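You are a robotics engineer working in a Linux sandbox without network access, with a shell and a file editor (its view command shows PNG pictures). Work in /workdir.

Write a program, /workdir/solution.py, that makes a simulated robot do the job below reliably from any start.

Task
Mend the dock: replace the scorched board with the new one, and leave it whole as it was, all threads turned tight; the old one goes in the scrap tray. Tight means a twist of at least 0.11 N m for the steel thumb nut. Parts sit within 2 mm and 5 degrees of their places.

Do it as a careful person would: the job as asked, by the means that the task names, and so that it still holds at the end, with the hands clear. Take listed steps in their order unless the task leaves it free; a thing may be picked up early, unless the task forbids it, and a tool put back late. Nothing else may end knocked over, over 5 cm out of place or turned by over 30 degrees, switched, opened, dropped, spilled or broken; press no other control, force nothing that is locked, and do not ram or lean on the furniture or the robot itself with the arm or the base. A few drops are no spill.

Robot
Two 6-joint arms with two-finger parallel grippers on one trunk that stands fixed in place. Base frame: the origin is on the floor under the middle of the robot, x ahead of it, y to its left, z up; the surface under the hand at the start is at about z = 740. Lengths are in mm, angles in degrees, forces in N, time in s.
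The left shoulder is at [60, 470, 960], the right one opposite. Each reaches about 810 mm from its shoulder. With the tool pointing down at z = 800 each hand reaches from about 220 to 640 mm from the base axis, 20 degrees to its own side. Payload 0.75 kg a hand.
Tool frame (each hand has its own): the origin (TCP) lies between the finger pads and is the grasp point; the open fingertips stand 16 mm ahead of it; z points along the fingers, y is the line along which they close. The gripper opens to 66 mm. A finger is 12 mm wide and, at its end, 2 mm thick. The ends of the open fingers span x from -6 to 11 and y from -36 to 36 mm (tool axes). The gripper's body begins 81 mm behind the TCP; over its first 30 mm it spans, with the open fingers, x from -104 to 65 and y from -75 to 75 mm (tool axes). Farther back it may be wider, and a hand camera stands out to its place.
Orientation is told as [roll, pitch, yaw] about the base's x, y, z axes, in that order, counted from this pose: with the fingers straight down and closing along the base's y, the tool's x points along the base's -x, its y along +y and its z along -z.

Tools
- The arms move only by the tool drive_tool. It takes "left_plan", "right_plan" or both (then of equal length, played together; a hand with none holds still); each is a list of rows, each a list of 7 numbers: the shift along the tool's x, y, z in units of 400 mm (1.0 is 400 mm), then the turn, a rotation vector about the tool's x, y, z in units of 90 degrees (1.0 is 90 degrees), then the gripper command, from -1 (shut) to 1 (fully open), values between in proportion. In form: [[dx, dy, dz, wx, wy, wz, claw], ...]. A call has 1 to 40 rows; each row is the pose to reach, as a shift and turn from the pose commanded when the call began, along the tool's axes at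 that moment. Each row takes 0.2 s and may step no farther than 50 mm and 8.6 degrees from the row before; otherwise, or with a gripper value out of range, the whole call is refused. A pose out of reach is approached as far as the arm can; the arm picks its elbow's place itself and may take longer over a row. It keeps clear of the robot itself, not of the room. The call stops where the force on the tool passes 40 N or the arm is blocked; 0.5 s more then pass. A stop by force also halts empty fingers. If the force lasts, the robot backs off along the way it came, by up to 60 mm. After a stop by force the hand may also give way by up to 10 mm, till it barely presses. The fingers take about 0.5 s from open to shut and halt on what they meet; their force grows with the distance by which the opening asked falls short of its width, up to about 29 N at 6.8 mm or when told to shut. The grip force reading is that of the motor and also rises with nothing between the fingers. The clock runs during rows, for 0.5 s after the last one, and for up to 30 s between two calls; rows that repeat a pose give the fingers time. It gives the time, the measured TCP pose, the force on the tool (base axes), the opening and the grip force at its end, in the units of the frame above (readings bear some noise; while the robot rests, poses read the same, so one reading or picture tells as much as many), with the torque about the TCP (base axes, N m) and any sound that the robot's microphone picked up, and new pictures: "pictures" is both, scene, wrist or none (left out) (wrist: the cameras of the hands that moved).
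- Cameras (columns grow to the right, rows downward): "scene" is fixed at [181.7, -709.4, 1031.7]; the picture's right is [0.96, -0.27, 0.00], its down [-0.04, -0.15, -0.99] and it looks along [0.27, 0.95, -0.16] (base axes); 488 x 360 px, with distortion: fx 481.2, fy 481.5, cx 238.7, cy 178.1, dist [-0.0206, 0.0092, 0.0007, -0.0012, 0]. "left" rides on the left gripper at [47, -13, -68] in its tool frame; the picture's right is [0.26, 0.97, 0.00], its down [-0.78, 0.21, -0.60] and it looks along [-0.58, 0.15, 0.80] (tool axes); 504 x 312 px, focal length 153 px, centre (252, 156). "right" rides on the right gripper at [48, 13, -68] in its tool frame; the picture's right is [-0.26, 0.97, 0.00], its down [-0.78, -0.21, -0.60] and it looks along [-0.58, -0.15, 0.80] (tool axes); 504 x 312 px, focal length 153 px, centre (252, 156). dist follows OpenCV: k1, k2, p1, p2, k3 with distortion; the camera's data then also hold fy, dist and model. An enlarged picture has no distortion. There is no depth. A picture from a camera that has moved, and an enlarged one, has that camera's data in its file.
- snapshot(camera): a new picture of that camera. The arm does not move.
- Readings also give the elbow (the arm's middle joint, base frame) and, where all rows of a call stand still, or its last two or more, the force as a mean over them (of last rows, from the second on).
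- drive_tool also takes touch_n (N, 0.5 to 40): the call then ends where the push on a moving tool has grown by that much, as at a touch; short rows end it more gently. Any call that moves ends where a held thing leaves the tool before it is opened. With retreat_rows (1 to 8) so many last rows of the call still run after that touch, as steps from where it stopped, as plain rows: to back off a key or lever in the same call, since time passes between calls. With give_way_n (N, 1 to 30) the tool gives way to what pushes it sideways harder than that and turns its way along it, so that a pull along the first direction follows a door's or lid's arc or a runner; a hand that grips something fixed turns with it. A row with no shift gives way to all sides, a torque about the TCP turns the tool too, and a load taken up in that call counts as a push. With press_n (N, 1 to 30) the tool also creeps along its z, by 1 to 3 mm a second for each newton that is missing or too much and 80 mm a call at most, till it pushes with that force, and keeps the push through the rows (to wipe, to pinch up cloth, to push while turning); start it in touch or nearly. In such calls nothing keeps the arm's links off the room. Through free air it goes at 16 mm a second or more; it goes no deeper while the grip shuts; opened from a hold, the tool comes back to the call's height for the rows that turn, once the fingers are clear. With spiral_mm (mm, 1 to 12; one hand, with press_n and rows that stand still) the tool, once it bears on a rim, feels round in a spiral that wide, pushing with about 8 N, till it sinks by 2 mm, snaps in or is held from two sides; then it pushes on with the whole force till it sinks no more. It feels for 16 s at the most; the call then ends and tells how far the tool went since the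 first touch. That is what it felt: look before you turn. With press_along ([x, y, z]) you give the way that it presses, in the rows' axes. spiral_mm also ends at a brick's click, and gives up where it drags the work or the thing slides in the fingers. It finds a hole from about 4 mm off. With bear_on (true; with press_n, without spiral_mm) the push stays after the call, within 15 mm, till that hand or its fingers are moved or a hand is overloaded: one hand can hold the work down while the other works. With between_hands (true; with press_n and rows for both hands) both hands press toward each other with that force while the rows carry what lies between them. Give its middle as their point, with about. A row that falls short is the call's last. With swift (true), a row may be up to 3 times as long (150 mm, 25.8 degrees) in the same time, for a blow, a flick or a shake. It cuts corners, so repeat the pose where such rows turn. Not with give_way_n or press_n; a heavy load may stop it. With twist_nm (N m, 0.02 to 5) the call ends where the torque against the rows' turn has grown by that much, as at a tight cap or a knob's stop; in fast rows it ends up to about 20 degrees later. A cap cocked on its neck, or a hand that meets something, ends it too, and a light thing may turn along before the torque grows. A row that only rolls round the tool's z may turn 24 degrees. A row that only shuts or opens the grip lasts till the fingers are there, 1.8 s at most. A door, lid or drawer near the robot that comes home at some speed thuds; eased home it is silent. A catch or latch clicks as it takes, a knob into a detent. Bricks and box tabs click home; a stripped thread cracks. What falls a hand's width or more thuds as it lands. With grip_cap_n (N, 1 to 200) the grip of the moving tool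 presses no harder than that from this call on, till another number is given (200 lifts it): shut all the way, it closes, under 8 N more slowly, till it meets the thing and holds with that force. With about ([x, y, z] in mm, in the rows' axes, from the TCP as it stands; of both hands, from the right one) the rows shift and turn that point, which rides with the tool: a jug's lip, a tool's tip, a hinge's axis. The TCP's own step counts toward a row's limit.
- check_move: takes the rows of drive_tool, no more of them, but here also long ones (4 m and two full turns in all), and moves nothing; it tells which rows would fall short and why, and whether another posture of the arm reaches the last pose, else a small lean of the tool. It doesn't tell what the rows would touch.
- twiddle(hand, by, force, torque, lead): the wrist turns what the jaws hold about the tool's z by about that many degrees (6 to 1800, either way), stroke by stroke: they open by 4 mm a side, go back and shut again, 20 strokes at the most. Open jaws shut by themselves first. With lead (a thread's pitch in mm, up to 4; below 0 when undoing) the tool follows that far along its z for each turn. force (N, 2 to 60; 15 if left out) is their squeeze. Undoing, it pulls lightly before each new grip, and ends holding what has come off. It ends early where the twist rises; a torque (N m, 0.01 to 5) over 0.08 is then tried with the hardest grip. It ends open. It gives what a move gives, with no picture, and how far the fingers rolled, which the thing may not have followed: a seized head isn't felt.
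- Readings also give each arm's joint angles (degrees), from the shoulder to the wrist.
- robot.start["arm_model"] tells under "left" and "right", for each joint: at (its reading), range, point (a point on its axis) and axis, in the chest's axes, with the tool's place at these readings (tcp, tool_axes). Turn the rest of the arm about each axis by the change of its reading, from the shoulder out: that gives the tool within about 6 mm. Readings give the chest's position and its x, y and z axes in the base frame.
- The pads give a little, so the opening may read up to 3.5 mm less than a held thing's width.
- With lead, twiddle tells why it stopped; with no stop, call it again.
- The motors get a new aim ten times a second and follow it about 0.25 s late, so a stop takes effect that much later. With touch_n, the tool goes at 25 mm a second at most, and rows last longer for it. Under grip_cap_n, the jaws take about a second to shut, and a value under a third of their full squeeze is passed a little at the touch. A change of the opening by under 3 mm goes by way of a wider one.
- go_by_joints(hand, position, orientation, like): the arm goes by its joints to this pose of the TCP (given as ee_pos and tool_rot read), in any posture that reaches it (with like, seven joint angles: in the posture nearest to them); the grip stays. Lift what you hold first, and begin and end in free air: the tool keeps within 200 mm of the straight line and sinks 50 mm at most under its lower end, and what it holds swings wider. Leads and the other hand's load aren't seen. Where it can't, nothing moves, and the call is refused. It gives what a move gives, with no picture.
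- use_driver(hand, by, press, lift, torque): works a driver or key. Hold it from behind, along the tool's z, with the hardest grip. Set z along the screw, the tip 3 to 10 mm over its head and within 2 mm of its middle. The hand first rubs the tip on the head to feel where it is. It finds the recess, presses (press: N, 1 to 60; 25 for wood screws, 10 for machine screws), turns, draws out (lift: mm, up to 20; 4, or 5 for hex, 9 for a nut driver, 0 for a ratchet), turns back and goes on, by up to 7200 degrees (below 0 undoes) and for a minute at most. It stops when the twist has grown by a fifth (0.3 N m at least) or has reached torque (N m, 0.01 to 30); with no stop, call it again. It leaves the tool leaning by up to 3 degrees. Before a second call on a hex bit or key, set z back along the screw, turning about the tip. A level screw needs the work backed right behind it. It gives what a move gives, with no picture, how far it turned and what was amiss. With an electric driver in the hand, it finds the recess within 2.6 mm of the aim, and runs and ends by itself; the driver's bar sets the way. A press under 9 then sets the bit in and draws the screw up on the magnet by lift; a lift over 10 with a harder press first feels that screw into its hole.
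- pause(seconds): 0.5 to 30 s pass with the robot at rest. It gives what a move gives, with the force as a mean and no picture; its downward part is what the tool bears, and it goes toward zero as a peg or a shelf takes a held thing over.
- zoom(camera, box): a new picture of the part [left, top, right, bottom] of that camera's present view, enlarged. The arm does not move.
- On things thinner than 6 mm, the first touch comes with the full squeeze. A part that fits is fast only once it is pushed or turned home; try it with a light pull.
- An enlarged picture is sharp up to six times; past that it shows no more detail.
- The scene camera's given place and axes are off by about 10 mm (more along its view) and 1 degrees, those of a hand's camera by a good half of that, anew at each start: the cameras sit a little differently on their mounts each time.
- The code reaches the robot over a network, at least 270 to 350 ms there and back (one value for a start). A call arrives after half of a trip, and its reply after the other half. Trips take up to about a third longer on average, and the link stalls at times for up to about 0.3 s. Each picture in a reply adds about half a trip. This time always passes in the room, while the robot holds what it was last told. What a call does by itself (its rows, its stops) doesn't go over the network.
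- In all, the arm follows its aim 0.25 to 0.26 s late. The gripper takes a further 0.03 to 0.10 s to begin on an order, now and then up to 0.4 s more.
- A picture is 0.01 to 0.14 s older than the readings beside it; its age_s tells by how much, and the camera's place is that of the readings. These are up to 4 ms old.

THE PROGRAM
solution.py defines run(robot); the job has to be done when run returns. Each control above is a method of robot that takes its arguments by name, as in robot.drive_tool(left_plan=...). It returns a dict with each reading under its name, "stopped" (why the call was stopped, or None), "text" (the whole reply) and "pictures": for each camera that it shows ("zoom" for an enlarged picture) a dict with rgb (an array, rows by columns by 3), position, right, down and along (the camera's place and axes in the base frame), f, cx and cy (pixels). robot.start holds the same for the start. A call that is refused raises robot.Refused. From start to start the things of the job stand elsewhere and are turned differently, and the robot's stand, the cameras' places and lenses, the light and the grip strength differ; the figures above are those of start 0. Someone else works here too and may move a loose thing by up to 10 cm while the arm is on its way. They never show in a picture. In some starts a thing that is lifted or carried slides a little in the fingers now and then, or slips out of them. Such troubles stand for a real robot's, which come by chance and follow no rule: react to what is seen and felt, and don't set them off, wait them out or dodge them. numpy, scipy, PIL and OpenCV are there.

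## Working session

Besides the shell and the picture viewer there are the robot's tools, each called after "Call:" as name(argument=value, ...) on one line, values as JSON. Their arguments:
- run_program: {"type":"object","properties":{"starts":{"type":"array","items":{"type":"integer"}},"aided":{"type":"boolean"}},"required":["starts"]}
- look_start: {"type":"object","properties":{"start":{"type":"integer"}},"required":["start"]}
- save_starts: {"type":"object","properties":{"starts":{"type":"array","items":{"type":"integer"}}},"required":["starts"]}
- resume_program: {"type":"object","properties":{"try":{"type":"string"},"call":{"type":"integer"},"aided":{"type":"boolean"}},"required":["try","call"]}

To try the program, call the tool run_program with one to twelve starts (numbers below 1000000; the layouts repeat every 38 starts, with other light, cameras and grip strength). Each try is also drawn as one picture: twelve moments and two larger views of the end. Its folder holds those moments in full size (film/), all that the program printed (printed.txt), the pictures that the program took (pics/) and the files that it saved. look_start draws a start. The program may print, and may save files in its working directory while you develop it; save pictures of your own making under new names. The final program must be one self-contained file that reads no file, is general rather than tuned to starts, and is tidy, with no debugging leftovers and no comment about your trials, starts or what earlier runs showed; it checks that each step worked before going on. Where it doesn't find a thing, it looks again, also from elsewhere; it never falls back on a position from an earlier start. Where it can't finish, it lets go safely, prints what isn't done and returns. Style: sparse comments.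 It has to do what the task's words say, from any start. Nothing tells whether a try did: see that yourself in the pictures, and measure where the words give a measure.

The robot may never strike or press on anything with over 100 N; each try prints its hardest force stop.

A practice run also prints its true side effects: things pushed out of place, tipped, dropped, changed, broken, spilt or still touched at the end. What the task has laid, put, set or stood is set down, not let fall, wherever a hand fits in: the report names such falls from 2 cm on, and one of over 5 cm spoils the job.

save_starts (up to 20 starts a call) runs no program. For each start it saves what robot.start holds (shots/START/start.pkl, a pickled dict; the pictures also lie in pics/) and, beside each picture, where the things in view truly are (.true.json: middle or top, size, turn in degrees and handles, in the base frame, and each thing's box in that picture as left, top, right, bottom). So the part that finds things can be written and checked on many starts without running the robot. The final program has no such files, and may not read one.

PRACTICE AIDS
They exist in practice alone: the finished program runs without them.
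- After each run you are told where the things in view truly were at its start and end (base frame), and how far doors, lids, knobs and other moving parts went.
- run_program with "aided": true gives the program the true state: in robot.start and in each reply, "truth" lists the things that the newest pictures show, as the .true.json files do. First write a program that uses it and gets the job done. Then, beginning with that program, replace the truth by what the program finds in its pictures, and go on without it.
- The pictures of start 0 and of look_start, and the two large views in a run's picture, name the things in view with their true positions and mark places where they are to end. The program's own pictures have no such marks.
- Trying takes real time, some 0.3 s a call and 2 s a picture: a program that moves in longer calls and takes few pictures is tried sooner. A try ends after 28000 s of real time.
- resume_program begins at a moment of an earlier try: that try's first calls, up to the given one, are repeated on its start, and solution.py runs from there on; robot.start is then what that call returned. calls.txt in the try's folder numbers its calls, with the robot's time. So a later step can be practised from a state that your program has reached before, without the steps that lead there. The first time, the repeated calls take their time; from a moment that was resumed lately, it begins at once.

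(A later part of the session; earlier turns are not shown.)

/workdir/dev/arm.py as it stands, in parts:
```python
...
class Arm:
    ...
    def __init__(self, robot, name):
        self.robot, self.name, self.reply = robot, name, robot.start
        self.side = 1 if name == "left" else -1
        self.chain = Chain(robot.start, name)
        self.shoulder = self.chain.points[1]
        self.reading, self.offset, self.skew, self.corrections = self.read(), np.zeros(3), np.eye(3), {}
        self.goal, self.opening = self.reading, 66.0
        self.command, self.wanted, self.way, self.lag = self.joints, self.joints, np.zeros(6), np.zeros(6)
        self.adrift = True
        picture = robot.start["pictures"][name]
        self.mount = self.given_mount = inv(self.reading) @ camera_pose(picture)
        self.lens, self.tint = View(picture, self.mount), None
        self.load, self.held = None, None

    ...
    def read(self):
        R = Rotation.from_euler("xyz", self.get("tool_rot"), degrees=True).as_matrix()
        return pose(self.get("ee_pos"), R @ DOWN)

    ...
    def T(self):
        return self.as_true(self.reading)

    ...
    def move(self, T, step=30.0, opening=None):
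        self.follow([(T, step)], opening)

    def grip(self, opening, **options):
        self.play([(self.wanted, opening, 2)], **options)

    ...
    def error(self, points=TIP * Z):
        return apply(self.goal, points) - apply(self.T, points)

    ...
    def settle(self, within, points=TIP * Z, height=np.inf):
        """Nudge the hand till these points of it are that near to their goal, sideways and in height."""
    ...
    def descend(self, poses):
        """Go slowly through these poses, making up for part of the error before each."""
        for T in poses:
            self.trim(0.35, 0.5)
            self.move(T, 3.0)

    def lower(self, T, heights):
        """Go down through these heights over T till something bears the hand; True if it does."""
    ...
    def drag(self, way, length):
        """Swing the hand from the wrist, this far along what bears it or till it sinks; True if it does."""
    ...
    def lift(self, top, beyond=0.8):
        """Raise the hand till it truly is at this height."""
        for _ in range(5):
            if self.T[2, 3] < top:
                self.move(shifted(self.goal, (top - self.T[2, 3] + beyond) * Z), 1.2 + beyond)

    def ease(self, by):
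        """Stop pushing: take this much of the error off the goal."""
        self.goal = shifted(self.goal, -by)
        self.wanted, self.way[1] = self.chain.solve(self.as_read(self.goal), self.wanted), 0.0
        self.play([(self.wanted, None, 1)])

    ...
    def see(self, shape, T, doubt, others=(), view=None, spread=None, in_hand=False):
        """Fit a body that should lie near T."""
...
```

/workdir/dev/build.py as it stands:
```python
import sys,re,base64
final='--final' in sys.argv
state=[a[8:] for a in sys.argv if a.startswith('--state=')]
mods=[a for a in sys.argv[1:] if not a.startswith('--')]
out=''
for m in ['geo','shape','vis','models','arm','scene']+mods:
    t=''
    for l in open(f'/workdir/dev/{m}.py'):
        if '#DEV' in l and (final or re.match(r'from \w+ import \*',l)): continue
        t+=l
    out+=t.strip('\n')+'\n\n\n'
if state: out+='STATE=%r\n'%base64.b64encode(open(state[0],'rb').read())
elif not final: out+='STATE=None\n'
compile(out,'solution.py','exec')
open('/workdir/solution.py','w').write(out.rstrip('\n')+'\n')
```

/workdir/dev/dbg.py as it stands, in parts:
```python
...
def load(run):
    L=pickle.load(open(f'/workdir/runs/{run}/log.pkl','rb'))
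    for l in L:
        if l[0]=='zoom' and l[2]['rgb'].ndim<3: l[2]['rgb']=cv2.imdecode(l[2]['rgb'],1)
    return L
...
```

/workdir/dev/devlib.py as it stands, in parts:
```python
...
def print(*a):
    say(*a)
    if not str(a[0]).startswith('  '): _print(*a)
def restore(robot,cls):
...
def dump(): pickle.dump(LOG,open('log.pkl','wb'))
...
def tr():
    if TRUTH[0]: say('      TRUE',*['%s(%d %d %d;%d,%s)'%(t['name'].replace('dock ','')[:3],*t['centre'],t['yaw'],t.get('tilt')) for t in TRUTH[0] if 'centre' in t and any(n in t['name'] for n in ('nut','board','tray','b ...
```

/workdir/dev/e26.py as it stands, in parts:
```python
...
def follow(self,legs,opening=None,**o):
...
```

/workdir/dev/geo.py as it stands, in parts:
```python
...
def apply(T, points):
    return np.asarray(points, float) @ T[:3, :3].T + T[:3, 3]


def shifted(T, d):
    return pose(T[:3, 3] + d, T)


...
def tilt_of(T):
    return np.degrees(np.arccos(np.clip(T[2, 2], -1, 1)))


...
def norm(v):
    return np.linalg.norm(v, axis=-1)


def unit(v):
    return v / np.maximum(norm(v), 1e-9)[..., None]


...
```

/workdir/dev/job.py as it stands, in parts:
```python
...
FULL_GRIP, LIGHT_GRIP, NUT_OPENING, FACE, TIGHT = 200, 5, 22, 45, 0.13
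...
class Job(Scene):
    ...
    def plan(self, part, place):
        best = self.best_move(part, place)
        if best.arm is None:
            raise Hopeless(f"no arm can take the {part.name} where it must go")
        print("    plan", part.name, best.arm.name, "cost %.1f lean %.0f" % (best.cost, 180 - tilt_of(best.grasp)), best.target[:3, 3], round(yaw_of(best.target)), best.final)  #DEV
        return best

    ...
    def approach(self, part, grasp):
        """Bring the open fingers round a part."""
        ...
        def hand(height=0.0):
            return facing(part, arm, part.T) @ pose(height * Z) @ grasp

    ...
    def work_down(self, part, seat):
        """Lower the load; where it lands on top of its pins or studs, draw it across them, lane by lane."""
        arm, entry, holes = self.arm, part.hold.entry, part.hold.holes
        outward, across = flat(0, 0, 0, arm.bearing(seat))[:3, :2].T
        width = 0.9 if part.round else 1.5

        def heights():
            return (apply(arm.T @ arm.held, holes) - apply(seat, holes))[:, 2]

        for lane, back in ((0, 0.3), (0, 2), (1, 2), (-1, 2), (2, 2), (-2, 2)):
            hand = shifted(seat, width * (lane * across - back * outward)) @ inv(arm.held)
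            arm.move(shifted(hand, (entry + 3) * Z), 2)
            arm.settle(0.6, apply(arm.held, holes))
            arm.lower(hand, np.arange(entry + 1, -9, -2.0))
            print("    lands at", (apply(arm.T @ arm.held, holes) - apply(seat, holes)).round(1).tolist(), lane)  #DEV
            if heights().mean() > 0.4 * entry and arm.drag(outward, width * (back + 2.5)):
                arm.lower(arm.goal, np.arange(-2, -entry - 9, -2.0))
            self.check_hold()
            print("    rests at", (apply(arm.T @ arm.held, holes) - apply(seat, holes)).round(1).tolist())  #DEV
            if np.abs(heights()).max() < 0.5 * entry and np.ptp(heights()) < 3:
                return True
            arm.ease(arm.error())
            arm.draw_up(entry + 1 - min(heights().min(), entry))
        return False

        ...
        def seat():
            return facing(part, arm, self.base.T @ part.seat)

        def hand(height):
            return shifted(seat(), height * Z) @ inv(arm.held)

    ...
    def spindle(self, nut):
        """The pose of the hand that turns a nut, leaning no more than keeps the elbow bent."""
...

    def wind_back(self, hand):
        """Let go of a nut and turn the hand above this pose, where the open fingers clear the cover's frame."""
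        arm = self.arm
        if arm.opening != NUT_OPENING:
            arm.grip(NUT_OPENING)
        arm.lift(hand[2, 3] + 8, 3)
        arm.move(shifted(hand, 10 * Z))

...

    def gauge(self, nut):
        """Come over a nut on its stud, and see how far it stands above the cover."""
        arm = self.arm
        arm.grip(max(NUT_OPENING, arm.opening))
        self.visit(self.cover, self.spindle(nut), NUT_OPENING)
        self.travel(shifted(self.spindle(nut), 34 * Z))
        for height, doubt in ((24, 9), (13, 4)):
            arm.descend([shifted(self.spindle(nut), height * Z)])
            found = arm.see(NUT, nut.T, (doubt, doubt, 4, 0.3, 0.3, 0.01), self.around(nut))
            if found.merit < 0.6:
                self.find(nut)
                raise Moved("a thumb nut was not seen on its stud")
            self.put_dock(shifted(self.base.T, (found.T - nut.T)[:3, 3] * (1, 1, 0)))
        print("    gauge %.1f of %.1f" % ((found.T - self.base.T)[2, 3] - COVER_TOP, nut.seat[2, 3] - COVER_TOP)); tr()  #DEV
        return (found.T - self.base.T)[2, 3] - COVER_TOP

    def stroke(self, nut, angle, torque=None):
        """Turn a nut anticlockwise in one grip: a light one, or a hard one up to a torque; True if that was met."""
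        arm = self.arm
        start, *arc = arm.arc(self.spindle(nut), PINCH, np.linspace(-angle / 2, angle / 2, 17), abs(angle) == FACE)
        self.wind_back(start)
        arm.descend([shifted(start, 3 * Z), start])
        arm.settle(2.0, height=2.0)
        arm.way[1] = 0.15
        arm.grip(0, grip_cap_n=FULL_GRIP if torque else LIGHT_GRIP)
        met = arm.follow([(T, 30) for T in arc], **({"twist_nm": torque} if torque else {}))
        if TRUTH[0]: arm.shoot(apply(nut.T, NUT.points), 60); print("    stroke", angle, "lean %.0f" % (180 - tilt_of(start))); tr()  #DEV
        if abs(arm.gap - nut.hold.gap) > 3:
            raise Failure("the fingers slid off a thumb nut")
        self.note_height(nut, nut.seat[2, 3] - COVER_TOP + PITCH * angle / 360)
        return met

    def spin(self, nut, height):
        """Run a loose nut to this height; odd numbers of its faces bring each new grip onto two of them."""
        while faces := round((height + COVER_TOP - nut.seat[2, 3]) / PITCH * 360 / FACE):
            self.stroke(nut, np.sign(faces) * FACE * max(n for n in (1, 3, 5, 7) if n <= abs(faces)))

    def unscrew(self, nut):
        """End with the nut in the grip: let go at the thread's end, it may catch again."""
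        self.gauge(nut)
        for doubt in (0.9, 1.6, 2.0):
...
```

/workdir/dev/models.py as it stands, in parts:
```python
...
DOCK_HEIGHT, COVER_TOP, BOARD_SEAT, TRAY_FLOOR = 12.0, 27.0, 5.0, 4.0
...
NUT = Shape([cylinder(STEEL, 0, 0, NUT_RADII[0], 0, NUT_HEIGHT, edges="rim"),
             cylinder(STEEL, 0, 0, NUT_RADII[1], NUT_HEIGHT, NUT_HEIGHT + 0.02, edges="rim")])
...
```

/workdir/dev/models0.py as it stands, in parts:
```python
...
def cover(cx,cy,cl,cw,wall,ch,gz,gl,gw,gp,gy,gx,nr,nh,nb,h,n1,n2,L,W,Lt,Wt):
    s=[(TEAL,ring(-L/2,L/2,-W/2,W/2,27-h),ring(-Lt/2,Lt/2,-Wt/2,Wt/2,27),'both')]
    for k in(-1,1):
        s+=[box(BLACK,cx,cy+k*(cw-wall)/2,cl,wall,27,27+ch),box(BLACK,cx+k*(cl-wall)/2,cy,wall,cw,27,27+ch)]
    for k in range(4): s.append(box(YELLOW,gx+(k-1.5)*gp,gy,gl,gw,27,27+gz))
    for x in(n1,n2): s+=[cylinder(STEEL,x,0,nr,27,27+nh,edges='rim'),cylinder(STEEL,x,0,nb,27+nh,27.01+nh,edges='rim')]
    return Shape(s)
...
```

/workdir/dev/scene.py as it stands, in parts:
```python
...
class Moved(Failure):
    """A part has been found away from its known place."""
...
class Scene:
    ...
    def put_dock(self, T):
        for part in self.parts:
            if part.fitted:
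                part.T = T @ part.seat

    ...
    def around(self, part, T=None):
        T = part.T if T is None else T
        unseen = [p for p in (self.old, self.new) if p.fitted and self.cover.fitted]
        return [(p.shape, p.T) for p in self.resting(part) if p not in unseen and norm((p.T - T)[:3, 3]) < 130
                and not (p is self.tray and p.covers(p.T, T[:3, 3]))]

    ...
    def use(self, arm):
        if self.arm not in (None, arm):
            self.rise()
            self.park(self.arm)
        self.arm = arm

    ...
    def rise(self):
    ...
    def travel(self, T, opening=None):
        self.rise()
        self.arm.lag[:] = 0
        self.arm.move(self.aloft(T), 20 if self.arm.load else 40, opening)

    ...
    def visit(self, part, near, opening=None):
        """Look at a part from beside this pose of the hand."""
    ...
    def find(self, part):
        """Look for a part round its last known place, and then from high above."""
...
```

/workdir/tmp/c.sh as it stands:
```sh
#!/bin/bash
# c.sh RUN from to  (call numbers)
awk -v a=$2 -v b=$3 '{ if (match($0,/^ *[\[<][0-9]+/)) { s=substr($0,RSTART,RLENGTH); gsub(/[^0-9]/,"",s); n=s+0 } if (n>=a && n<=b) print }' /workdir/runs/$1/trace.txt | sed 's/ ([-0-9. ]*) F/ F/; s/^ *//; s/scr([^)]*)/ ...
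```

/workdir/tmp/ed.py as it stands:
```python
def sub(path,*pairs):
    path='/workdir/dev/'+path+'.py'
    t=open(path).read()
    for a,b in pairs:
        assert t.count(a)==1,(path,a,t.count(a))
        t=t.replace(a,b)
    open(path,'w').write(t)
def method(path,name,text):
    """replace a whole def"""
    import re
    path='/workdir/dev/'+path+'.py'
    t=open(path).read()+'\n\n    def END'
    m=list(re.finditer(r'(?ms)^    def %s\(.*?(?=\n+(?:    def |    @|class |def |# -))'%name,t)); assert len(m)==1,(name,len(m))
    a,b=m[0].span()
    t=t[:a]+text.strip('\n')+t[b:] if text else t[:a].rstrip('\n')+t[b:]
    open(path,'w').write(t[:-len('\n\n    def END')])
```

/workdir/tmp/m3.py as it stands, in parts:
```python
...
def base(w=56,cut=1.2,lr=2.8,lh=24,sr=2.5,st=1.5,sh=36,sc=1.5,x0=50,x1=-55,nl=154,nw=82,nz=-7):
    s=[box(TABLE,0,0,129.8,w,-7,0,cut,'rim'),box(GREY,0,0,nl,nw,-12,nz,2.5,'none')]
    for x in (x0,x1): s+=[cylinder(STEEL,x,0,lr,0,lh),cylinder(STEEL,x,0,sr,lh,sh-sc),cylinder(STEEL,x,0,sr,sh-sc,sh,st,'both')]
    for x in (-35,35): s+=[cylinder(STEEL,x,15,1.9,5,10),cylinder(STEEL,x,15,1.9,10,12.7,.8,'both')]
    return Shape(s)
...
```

```bash
cd /workdir/tmp; cat > edit2.py <<'E'
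from ed import *
method('job','gauge','''
    def gauge(self, nut):
        """Come over a nut on its stud, and see how far it stands above the cover."""
        arm = self.arm
        for last in (False, False, True):
            arm.grip(max(NUT_OPENING, arm.opening))
            self.visit(self.cover, self.spindle(nut), NUT_OPENING)
            self.travel(shifted(self.spindle(nut), 34 * Z))
            for height, doubt in ((24, 9), (13, 4)):
                arm.descend([shifted(self.spindle(nut), height * Z)])
                found = arm.see(NUT, nut.T, (doubt, doubt, 4, 0.3, 0.3, 0.01), self.around(nut))
                if found.merit < 0.7:
                    self.find(nut)
                    raise Moved("a thumb nut was not seen on its stud")
                self.put_dock(shifted(self.base.T, (found.T - nut.T)[:3, 3] * (1, 1, 0)))
            print("    gauge %.1f of %.1f" % ((found.T - self.base.T)[2, 3] - COVER_TOP, nut.seat[2, 3] - COVER_TOP)); tr()  #DEV
            slant = arm.first_skews.setdefault(nut, arm.skew) @ arm.skew.T
            print("    slant %.1f" % tilt_of(slant), slant[:, 2])  #DEV
            if last or tilt_of(slant) < 1.7:
                return (found.T - self.base.T)[2, 3] - COVER_TOP
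            self.reseat(nut, unit(slant[:, 2] * (1, 1, 0)))

    def reseat(self, nut, downhill):
        """Ease the dock, by a nut, off a stop of its holder that it has ridden up on."""
        arm = self.arm
        self.pinch(self.spindle(nut), FULL_GRIP)
        arm.lower(arm.goal, np.arange(-2, -11, -2.0))
        arm.drag(downhill, 4)
        arm.ease(arm.error())

    def pinch(self, hand, force):
        """Take a new grip on a nut, turning the hand to this pose where the open fingers clear the cover's frame."""
        arm = self.arm
        if arm.opening != NUT_OPENING:
            arm.grip(NUT_OPENING)
        arm.lift(hand[2, 3] + 8, 3)
        arm.move(shifted(hand, 10 * Z))
        arm.descend([shifted(hand, 3 * Z), hand])
        arm.settle(2.0, height=2.0)
        arm.way[1] = 0.15
        arm.grip(0, grip_cap_n=force)
''')
method('job','wind_back','')
sub('job',
("""        self.wind_back(start)
        arm.descend([shifted(start, 3 * Z), start])
        arm.settle(2.0, height=2.0)
        arm.way[1] = 0.15
        arm.grip(0, grip_cap_n=FULL_GRIP if torque else LIGHT_GRIP)
""","""        self.pinch(start, FULL_GRIP if torque else LIGHT_GRIP)
"""),
("""        def heights():
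            return (apply(arm.T @ arm.held, holes) - apply(seat, holes))[:, 2]
""","""        def heights():
            return (apply(arm.T @ arm.held, holes) - apply(seat, holes))[:, 2]
"""),
("""            if np.abs(heights()).max() < 0.5 * entry and np.ptp(heights()) < 3:
""","""            centred = norm((arm.T @ arm.held - seat)[:2, 3]) < 3 * width
            if centred and np.abs(heights()).max() < 0.5 * entry and np.ptp(heights()) < 3:
"""))
sub('arm',
("""        self.reading, self.offset, self.skew, self.corrections = self.read(), np.zeros(3), np.eye(3), {}
""","""        self.reading, self.offset, self.skew = self.read(), np.zeros(3), np.eye(3)
        self.corrections, self.first_skews = {}, {}
"""))
E
python3 edit2.py; cd ../dev; python3 - <<'E'
import pickle,numpy as np
L=pickle.load(open('/workdir/runs/060_start237/log.pkl','rb'))
l=L[676]; sk=l[4][:3,:3]@l[3]['reading'][:3,:3].T
open('e27.py','w').write('''
def run(robot):
    job, done = restore(robot, Job)
    try:
        job.arm.first_skews[job.nuts[1]]=np.array(%r)
        job.gauge(job.nuts[1]); job.rise()
    finally:
        dump()
'''%sk.tolist())
E
python3 build.py devlib job e27 --state=../runs/060_start237/state_783.pkl
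```

```text
(no output)
```

Call:
resume_program(try="060_start237", call=783, aided=true)

```text
start 237: the program ran to its end; ended at 1262 s after 59 calls; force stops 0; side effects: none; picture: runs/061_start237/film.png
truly, at the start (base frame, mm): new board middle [320.0, 12.0, 748.0], turned 144.0 degrees; dock cover middle [480.0, -55.0, 768.0], turned -90.0 degrees; steel thumb nut middle [480.0, 0.0, 784.0], turned -90.0 degrees; steel thumb nut middle [480.0, -105.0, 784.0], turned -90.0 degrees; scrap tray top [609.0, 38.0, 744.0], turned -77.0 degrees; dock base middle [480.0, -55.0, 766.0], turned -90.0 degrees; scrap tray middle [609.0, 38.0, 750.0], turned -77.0 degrees
truly, at the end (base frame, mm): new board middle [486.0, -50.0, 769.0], turned -84.0 degrees; dock cover middle [486.0, -50.0, 772.0], turned -84.0 degrees; steel thumb nut middle [480.0, 5.0, 788.0], turned -29.0 degrees; steel thumb nut middle [372.0, -129.0, 745.0], turned -43.0 degrees; scorched board middle [607.0, 46.0, 752.0], turned -66.0 degrees; dock base middle [486.0, -50.0, 770.0], turned -84.0 degrees; scrap tray middle [610.0, 38.0, 750.0], turned -77.0 degrees; dock leaflet middle [840.0, -94.0, 873.0], turned -97.0 degrees; middle frame middle [590.0, -580.0, 751.0], turned -92.0 degrees
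```

```bash
cd /workdir; tmp/c.sh 061_start237 780 900 150 | sed 's/sco([^)]*)//g; s/new([^)]*)//g; s/Tz.*q7 [-0-9.]*//'
```

```text
[784] 1190.8 l (481.5 -2.1 816.6) e(-0.7 -0.3 0.6) F(0.9 -2.6 -3.0)  gap 21.9
[785] 1192.0 l (438.6 -45.0 833.8) e(-3.6 -3.3 -2.7) F(-6.2 8.5 0.1)  gap 21.9
<786> FITTED_COVER 0.96 0.94 at (477.6 -53.5 752.3) -90.1 tilt 0.1 moved (-2.6 1.0 0.3) (-0.0 -0.1 0.0)
[787] 1194.0 l (481.8 2.1 815.0) e(2.4 2.8 -2.1) F(8.9 -9.5 -1.9)  gap 21.9
[788] 1195.6 l (478.5 0.0 804.2) e(-1.0 0.7 -2.9) F(-2.1 2.2 1.4)  gap 21.9
<789> NUT 0.96 0.93 at (479.7 0.4 780.4) -90.1 tilt 0.0 moved (2.2 -1.1 1.4) (0.0 -0.0 -0.0)
[790] 1197.8 l (479.7 -1.2 796.7) e(-1.9 0.5 0.6) F(-3.6 5.2 1.1)  gap 21.9
<791> NUT 0.97 0.94 at (480.2 0.3 780.4) -90.1 tilt 0.0 moved (0.5 -0.1 1.4) (0.0 0.0 -0.0)
gauge 1.4 of 0.0
TRUE  cov(480 -55 770;-92,3) ste(480 0 787;-39,3) ste(372 -129 745;-43,0) bas(480 -55 769;-91,3) 
slant 3.5 [-0.06 -0.01  1.  ]
[792] 1199.3 l (480.4 -2.0 792.8) e(-1.7 -0.2 -0.3) F(-6.6 6.9 0.9)  gap 21.9
[793] 1200.8 l (482.0 -3.9 788.0) e(-0.1 -2.1 1.9) F(-1.2 1.9 1.6)  gap 21.9
[794] 1201.8 l (482.6 -4.0 784.9) e(0.5 -2.1 1.8) F(1.3 -1.7 2.3)  gap 21.9
[795] 1202.8 l (481.7 -2.5 783.8) e(-0.4 -0.6 0.7) F(-1.6 2.1 -1.0)  gap 21.9
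[796] 1204.1 l (482.3 -2.1 783.9) e(0.1 -0.2 0.8) F(3.3 -5.0 2.2)  gap 13.3
[797] 1205.3 l (482.3 -2.2 783.9) e(0.2 -0.3 2.8) F(-3.8 3.9 6.3)  gap 13.3
[798] 1206.5 l (482.4 -2.2 783.9) e(1.3 -0.2 2.9) F(0.5 -0.1 7.2)  gap 13.3
[799] 1207.8 l (482.1 -2.0 783.9) e(2.0 0.1 3.0) F(-5.4 7.0 2.7)  gap 13.3
[800] 1209.1 l (481.9 -2.0 783.6) e(2.8 0.2 2.9) F(-0.4 0.2 3.8)  gap 13.3
[801] 1210.3 l (481.7 -1.9 783.4) e(3.7 0.5 2.8) F(4.3 -5.0 8.6)  gap 13.3
[802] 1211.6 l (480.0 -1.1 782.9) e(3.0 1.5 2.5) F(-1.1 2.1 2.6)  gap 13.1
[803] 1212.8 l (480.1 -0.9 782.8) e(4.2 1.8 2.5) F(6.2 -5.7 3.1)  gap 13.1
[804] 1214.0 l (480.3 -0.6 782.9) e(5.5 2.2 2.7) F(-2.7 4.0 -1.1)  gap 13.1
[805] 1215.3 l (480.3 -0.5 782.9) e(6.5 2.4 2.8) F(4.7 -4.3 2.0)  gap 13.1
[806] 1216.6 l (480.6 -0.5 782.5) e(7.8 2.6 2.5) F(2.9 -1.1 1.6)  gap 13.1
[807] 1217.6 l (480.9 1.2 785.4) e(0.3 1.6 2.9) F(-6.1 7.9 0.0)  gap 13.1
[808] 1219.1 l (480.6 0.5 785.4) e(-0.0 1.0 2.9) F(-3.5 5.0 0.3)  gap 21.9
[809] 1221.5 l (481.1 0.7 814.8) e(0.5 1.2 -1.2) F(0.2 -0.7 -2.6)  gap 21.9
[810] 1222.8 l (436.2 -44.3 834.2) e(-5.9 -2.4 -2.3) F(-5.9 9.3 0.3)  gap 21.9
<811> FITTED_COVER 1.00 1.00 at (481.3 -51.3 752.2) -84.0 tilt 1.3 moved (1.1 3.4 0.2) (0.1 -1.3 6.1)
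[812] 1224.7 l (477.2 3.6 814.5) e(2.1 2.5 -2.5) F(7.9 -9.7 -1.6)  gap 21.9
[813] 1226.3 l (474.6 2.8 805.6) e(-0.4 1.7 -1.4) F(-1.8 3.0 1.6)  gap 21.9
<814> NUT 0.96 0.93 at (476.3 2.4 781.4) -84.0 tilt 0.0 moved (3.1 -0.8 2.4) (0.0 -0.0 0.0)
[815] 1228.5 l (478.1 -0.5 796.5) e(-0.2 -0.8 0.4) F(1.4 -2.0 1.4)  gap 21.9
<816> NUT 0.97 0.94 at (476.5 1.8 781.5) -84.0 tilt 0.0 moved (0.1 -0.7 2.5) (-0.0 -0.0 -0.0)
gauge 2.5 of 0.0
TRUE  cov(483 -53 771;-86,5) ste(477 2 787;-31,5) ste(372 -129 745;-43,0) bas(483 -53 769;-85,5) 
slant 4.8 [-0.08 -0.01  1.  ]
[817] 1230.2 l (478.5 -0.7 795.2) e(0.1 -0.3 2.1) F(-1.6 0.4 2.4)  gap 21.9
[818] 1231.6 l (478.5 -1.5 786.3) e(0.1 -1.1 0.2) F(0.4 -1.0 2.8)  gap 21.9
[819] 1232.6 l (478.3 -0.1 783.2) e(-0.0 0.3 0.1) F(2.3 -3.5 8.4)  gap 21.9
[820] 1233.8 l (478.4 -0.2 783.6) e(0.0 0.2 0.5) F(2.2 -3.7 1.5)  gap 12.9
[821] 1235.1 l (479.0 -1.0 783.7) e(0.6 -0.6 2.6) F(0.7 -1.1 4.7)  gap 12.9
[822] 1236.3 l (479.2 -1.1 783.7) e(0.8 -0.7 4.6) F(-2.6 3.7 7.5)  gap 12.9
[823] 1237.6 l (479.2 -1.1 783.6) e(1.9 -0.6 4.7) F(-4.9 5.5 7.0)  gap 12.9
[824] 1238.8 l (479.2 -1.1 783.6) e(2.9 -0.5 4.8) F(1.3 -1.5 6.8)  gap 12.9
[825] 1240.0 l (479.2 -1.1 783.6) e(4.0 -0.4 4.9) F(-0.6 0.6 7.5)  gap 12.9
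[826] 1241.2 l (478.8 -0.9 783.6) e(4.6 -0.0 5.0) F(-1.6 2.9 5.2)  gap 12.9
[827] 1242.5 l (478.6 -0.8 783.5) e(5.4 0.2 5.0) F(-0.4 0.5 4.6)  gap 12.9
[828] 1243.7 l (478.5 -0.6 783.5) e(6.5 0.5 5.1) F(-0.6 3.3 3.3)  gap 12.9
[829] 1244.9 l (478.5 -0.3 783.5) e(7.5 0.9 5.3) F(-0.5 2.0 4.2)  gap 12.9
[830] 1246.2 l (478.5 -0.2 783.5) e(8.5 1.2 5.3) F(0.3 2.0 4.5)  gap 12.9
[831] 1247.5 l (478.6 1.5 783.5) e(9.6 3.0 5.5) F(-1.2 3.6 2.7)  gap 12.9
[832] 1248.5 l (479.1 3.1 786.8) e(0.5 1.6 3.3) F(-5.7 6.9 -0.8)  gap 12.9
[833] 1249.9 l (479.8 1.5 788.0) e(1.2 -0.0 4.5) F(0.0 1.1 0.1)  gap 21.9
[834] 1252.4 l (479.8 1.2 817.1) e(1.2 -0.3 1.1) F(3.7 -4.9 -2.4)  gap 21.9
[835] 1253.6 l (432.2 -42.2 834.7) e(-6.2 -1.8 -1.8) F(-5.9 8.4 0.6)  gap 21.9
<836> FITTED_COVER 1.00 0.99 at (480.9 -48.5 752.8) -82.7 tilt 4.2 moved (-1.3 4.4 0.8) (-0.7 4.2 1.3)
[837] 1255.5 l (488.6 11.5 816.2) e(5.9 6.3 -0.9) F(8.0 -9.1 -2.0)  gap 21.9
[838] 1257.2 l (481.6 6.8 802.8) e(-1.2 1.7 -4.3) F(-4.8 5.0 1.3)  gap 21.9
<839> NUT 0.97 0.95 at (481.6 6.3 777.6) -82.7 tilt 0.0 moved (0.8 -1.0 -1.4) (0.0 0.0 -0.0)
[840] 1259.4 l (482.7 4.8 795.4) e(-0.8 0.7 -0.8) F(-3.6 4.7 1.2)  gap 21.9
<841> NUT 0.97 0.94 at (481.7 6.0 777.6) -82.7 tilt 0.0 moved (0.1 -0.3 -1.4) (0.0 0.0 -0.0)
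gauge -1.4 of 0.0
TRUE  cov(486 -50 772;-84,0) ste(480 5 788;-29,0) ste(372 -129 745;-43,0) bas(486 -50 770;-84,0) 
slant 0.7 [-0.01  0.    1.  ]
[842] 1261.8 l (483.1 3.7 816.0) e(-0.4 -0.4 -0.0) F(1.3 -1.0 -3.2)  gap 21.9
```

```bash
cd /workdir/tmp; cat > edit2.py <<'E'
from ed import *
method('job','reseat','''
    def reseat(self, downhill):
        """Push the dock, with the open fingers astride it, off a stop of its holder that it has ridden up on."""
        turning, move, across = self.arm, self.plan(self.cover, None), self.base.T[:3, 1]
        self.use(move.arm)
        self.approach(self.cover, shifted(move.grasp, -8 * Z))
        hand = self.arm.goal
        self.arm.follow([(shifted(hand, 11 * np.sign(downhill @ across) * across), 1), (hand, 1.5)])
        self.use(turning)
''')
sub('job',("self.reseat(nut, unit(slant[:, 2] * (1, 1, 0)))","self.reseat(slant[:, 2])"))
E
python3 edit2.py; cd ../dev; python3 build.py devlib job e27 --state=../runs/060_start237/state_783.pkl
```

```text
(no output)
```

Call:
resume_program(try="060_start237", call=783, aided=true)

```text
start 237: the program ran to its end; ended at 1293 s after 58 calls; force stops 0; side effects: none; picture: runs/062_start237/film.png
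truly, at the start (base frame, mm): new board middle [320.0, 12.0, 748.0], turned 144.0 degrees; dock cover middle [480.0, -55.0, 768.0], turned -90.0 degrees; steel thumb nut middle [480.0, 0.0, 784.0], turned -90.0 degrees; steel thumb nut middle [480.0, -105.0, 784.0], turned -90.0 degrees; scrap tray top [609.0, 38.0, 744.0], turned -77.0 degrees; dock base middle [480.0, -55.0, 766.0], turned -90.0 degrees; scrap tray middle [609.0, 38.0, 750.0], turned -77.0 degrees
truly, at the end (base frame, mm): dock cover middle [479.0, -55.0, 768.0], turned -91.0 degrees; steel thumb nut middle [479.0, 0.0, 784.0], turned -37.0 degrees; steel thumb nut middle [372.0, -129.0, 745.0], turned -43.0 degrees; scorched board middle [607.0, 46.0, 752.0], turned -66.0 degrees; scrap tray top [610.0, 38.0, 744.0], turned -77.0 degrees; dock base middle [479.0, -55.0, 766.0], turned -90.0 degrees; scrap tray middle [610.0, 38.0, 750.0], turned -77.0 degrees; dock leaflet middle [840.0, -94.0, 873.0], turned -97.0 degrees; middle frame middle [590.0, -580.0, 751.0], turned -92.0 degrees
```

```bash
cd /workdir; tmp/c.sh 062_start237 790 900 150 | sed 's/sco([^)]*)//g; s/new([^)]*)//g; s/Tz.*q7 [-0-9.]*//'
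```

```text
[790] 1198.0 l (479.1 -1.6 790.6) e(-2.6 -0.1 -5.5) F(3.2 -3.3 0.4)  gap 21.9
<791> NUT 0.95 0.93 at (480.3 0.3 780.4) -90.1 tilt 0.0 moved (0.6 -0.4 1.4) (-0.0 0.0 -0.0)
gauge 1.4 of 0.0
TRUE cov(480 -55 770;-92,3) ste(480 0 787;-39,3) ste(372 -129 745;-43,0)  bas(480 -55 769;-91,3) 
slant 3.5 [-0.06 -0.01  1.  ]
plan cover right cost 2.9 lean 12 [ 406. -272.  740.] -90 True
[792] 1200.5 l (481.3 -2.9 818.1) e(-0.4 -1.4 2.1) F(3.5 -4.7 -2.3)  gap 21.9
[793] 1204.8 l (281.8 399.3 964.8) e(1.8 -0.7 0.8) F(4.3 -2.0 0.9)  gap 66.0
[794] 1208.4 r (479.5 -91.0 835.5) e(-0.8 -0.9 -0.8) F(-4.9 -4.4 0.2)  gap 66.0
<795> FITTED_COVER 0.97 0.97 at (480.7 -55.9 754.3) -92.4 tilt 3.1 moved (0.5 -1.3 2.3) (0.2 -3.1 -2.3)
[796] 1210.4 r (473.2 -52.1 816.5) e(-2.6 -0.5 0.5) F(-5.4 -4.2 0.9)  gap 66.0
[797] 1212.6 r (475.2 -52.1 781.5) e(-0.5 -0.4 -0.3) F(-0.7 -1.4 1.4)  gap 66.0
<798> FITTED_COVER 0.99 0.97 at (478.5 -56.0 751.8) -92.4 tilt 0.2 moved (2.9 0.2 -0.2) (0.1 -0.2 -0.1)
[799] 1214.6 r (476.2 -52.1 775.0) e(-2.3 -0.6 -2.9) F(-5.2 -5.2 1.2)  gap 66.0
[800] 1215.8 r (477.2 -50.8 772.8) e(-1.4 0.7 -1.1) F(-4.3 -4.4 1.0)  gap 66.0
<801> FITTED_COVER 0.99 0.99 at (478.8 -56.0 752.1) -92.4 tilt 0.1 moved (0.4 0.1 0.1) (0.0 -0.1 -0.0)
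[802] 1217.5 r (477.4 -50.9 771.4) e(-1.5 0.5 -1.4) F(-5.7 -4.5 1.2)  gap 66.0
[803] 1218.6 r (477.9 -50.7 770.1) e(-1.0 0.8 -2.7) F(6.9 5.7 -1.8)  gap 66.0
[804] 1220.1 r (479.3 -50.6 766.5) e(0.4 0.8 2.7) F(-0.6 -1.0 1.9)  gap 66.0
[805] 1221.3 r (479.3 -50.4 760.5) e(0.4 1.0 0.7) F(-1.7 -1.3 0.6)  gap 66.0
[806] 1226.2 r (479.8 -51.7 759.7) e(0.9 -0.3 -0.1) F(-6.4 -4.9 2.1)  gap 66.0
[807] 1229.0 r (480.7 -52.6 816.2) e(1.8 -1.1 0.2) F(2.2 1.8 -3.7)  gap 66.0
[808] 1233.0 r (279.9 -399.6 966.3) e(-0.1 0.4 2.3) F(3.8 1.0 -0.2)  gap 66.0
[809] 1234.2 l (279.1 400.5 963.5) e(-0.9 0.5 -0.5) F(1.9 -0.5 -0.7)  gap 66.0
[810] 1238.7 l (481.1 -2.5 834.4) e(-1.9 0.8 -2.1) F(-6.1 8.1 -0.2)  gap 21.9
<811> FITTED_COVER 0.98 0.91 at (477.5 -54.7 752.8) -89.9 tilt 1.0 moved (-1.2 1.3 0.8) (-0.6 -0.8 2.5)
[812] 1240.4 l (477.4 1.0 811.4) e(-0.6 1.9 -5.6) F(6.8 -8.8 -2.0)  gap 21.9
[813] 1242.0 l (477.5 0.6 806.4) e(-0.4 1.5 -0.7) F(-2.5 2.9 2.0)  gap 21.9
<814> NUT 0.97 0.95 at (476.8 1.1 779.9) -89.9 tilt 0.0 moved (0.7 -0.2 0.9) (0.0 0.0 0.0)
[815] 1244.4 l (478.7 -1.8 798.2) e(0.0 -0.7 2.1) F(-1.0 1.5 1.5)  gap 21.9
<816> NUT 0.95 0.93 at (477.3 0.6 779.7) -89.9 tilt 0.0 moved (0.5 -0.5 0.7) (0.0 0.0 -0.0)
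gauge 0.7 of 0.0
TRUE cov(479 -55 770;-91,4) ste(478 0 786;-38,4) ste(372 -129 745;-43,0)  bas(479 -55 768;-91,4) 
slant 4.2 [-0.07  0.    1.  ]
plan cover right cost 2.6 lean 8 [ 406. -272.  740.] -90 True
[817] 1247.0 l (478.8 -0.8 815.4) e(0.1 0.3 -0.6) F(2.5 -3.2 -2.8)  gap 21.9
[818] 1251.2 l (280.6 399.9 966.6) e(0.6 -0.1 2.6) F(2.7 -1.8 -0.1)  gap 65.8
[819] 1255.1 r (476.4 -70.3 834.7) e(-1.0 -0.2 -1.5) F(-5.7 -5.5 0.1)  gap 66.0
<820> FITTED_COVER 0.97 0.97 at (474.3 -55.8 752.0) -91.8 tilt 0.8 moved (-3.1 -1.4 -0.0) (-0.3 -0.8 -1.9)
[821] 1256.9 r (470.0 -49.6 814.4) e(-3.1 1.4 -1.6) F(-6.5 -6.0 0.5)  gap 66.0
[822] 1259.3 r (471.9 -49.3 781.4) e(-1.2 1.6 0.2) F(-0.3 0.2 3.0)  gap 66.0
<823> FITTED_COVER 0.99 0.97 at (476.6 -55.8 752.0) -91.8 tilt 0.1 moved (3.6 -0.5 -0.0) (-0.0 -0.0 0.0)
[824] 1261.2 r (475.5 -49.5 776.2) e(-1.2 2.0 -1.1) F(-6.3 -5.7 1.8)  gap 66.0
[825] 1262.7 r (477.9 -50.4 775.8) e(1.3 1.1 2.5) F(-1.5 -0.9 1.6)  gap 66.0
<826> FITTED_COVER 1.00 1.00 at (476.9 -55.6 752.3) -91.7 tilt 0.1 moved (0.3 0.2 0.3) (0.0 -0.0 0.1)
[827] 1264.3 r (477.4 -50.9 773.7) e(0.4 0.4 1.5) F(-2.2 -3.2 1.6)  gap 66.0
[828] 1265.7 r (478.1 -50.6 765.3) e(1.1 0.7 2.1) F(0.8 0.3 2.2)  gap 66.0
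[829] 1266.9 r (478.0 -50.6 759.7) e(1.0 0.7 0.5) F(0.4 0.5 2.3)  gap 66.0
[830] 1271.7 r (477.3 -53.1 756.5) e(0.3 -1.8 -2.7) F(-6.4 -4.8 1.1)  gap 66.0
[831] 1274.6 r (477.3 -52.1 813.2) e(0.3 -0.8 -2.8) F(1.7 0.8 -2.9)  gap 66.0
[832] 1278.6 r (282.1 -399.2 965.7) e(2.1 0.8 1.7) F(3.4 0.7 0.1)  gap 66.0
[833] 1279.9 l (277.9 401.0 965.8) e(-2.1 1.0 1.8) F(1.3 -0.6 -0.6)  gap 65.8
[834] 1284.6 l (437.5 -44.0 834.4) e(-2.8 -1.2 -2.1) F(-6.4 9.7 -0.2)  gap 21.6
<835> FITTED_COVER 0.97 0.95 at (474.7 -52.1 748.9) -88.8 tilt 3.9 moved (-2.2 3.6 -3.1) (0.2 3.9 2.9)
[836] 1286.6 l (488.0 5.8 816.6) e(5.7 5.2 -0.5) F(8.5 -9.6 -2.2)  gap 21.6
[837] 1288.3 l (481.4 1.5 803.7) e(-0.9 0.9 -3.4) F(-2.1 3.5 0.3)  gap 21.6
<838> NUT 0.97 0.95 at (480.7 1.8 777.3) -88.8 tilt 0.0 moved (0.3 -1.0 -1.7) (0.0 0.0 -0.0)
[839] 1290.4 l (482.8 -1.0 797.1) e(0.2 -0.6 0.9) F(0.6 -1.2 1.8)  gap 21.6
<840> NUT 0.95 0.92 at (480.7 1.3 777.4) -88.8 tilt 0.0 moved (-0.0 -0.5 -1.6) (0.0 0.0 -0.0)
gauge -1.6 of 0.0
TRUE cov(479 -55 768;-91,0) ste(479 0 784;-37,0) ste(372 -129 745;-43,0)  bas(479 -55 766;-90,0) 
slant 0.4 [-0.01  0.    1.  ]
[841] 1292.9 l (483.2 -1.2 817.4) e(0.6 -0.8 1.4) F(5.0 -6.5 -2.7)  gap 21.6
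```

```bash
cd /workdir; sed -i 's/shifted(hand, 11 \* np.sign/shifted(hand, 13 * np.sign/' dev/job.py; cat > tmp/mv.py <<'E'
import glob,re,sys
for f in sorted(sum((glob.glob(f'/workdir/runs/{p}*/trace.txt') for p in sys.argv[1:]),[])):
    lines=open(f).read().split('\n'); last=None
    for i,l in enumerate(lines):
        if 'not where' in l and 'TRUE' in lines[i+1] and last:
            a=set(last.split('TRUE')[1].replace(') ',')|').strip().split('|')); b=set(lines[i+1].split('TRUE')[1].replace(') ',')|').strip().split('|'))
            print(f.split('/')[-2],l[18:30],sorted(a-b),'->',sorted(b-a))
        if 'TRUE' in l: last=l
E
python3 tmp/mv.py 03 040 043 048 053 057 060 | cut -c1-200; cd dev;  python3 build.py devlib job devrun
```

```text
039_start19 thumb nut wa ['ste(531 46 818;-63,4)'] -> ['ste(519 256 745;-47,0)']
039_start19 thumb nut wa [] -> []
040_start35 cover was no ['cov(340 -161 756;-89,0)'] -> ['cov(384 -239 756;-89,0)']
043_start129 thumb nut wa [] -> []
043_start129 thumb nut wa [] -> []
043_start148 scorched boa ['sco(480 46 776;-89,1)'] -> ['sco(614 163 752;-84,0)']
053_start162 cover was no ['cov(261 191 756;-91,0)', 'new(380 95 765;-90,0)', 'sco(516 101 752;-84,0)'] -> ['cov(230 138 756;-90,0)', 'new(380 96 765;-90,0)']
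057_start194 new board wa ['new(394 -53 748;132,0)', 'sco(566 116 752;-93,0)'] -> ['new(383 -137 748;116,0)']
057_start210 thumb nut wa ['ste(326 157 745;-50,0)'] -> ['ste(297 216 745;-61,0)']
057_start213 new board wa ['new(334 -82 748;-73,0)', 'sco(504 134 752;-99,0)'] -> ['new(250 -41 748;-73,0)']
```

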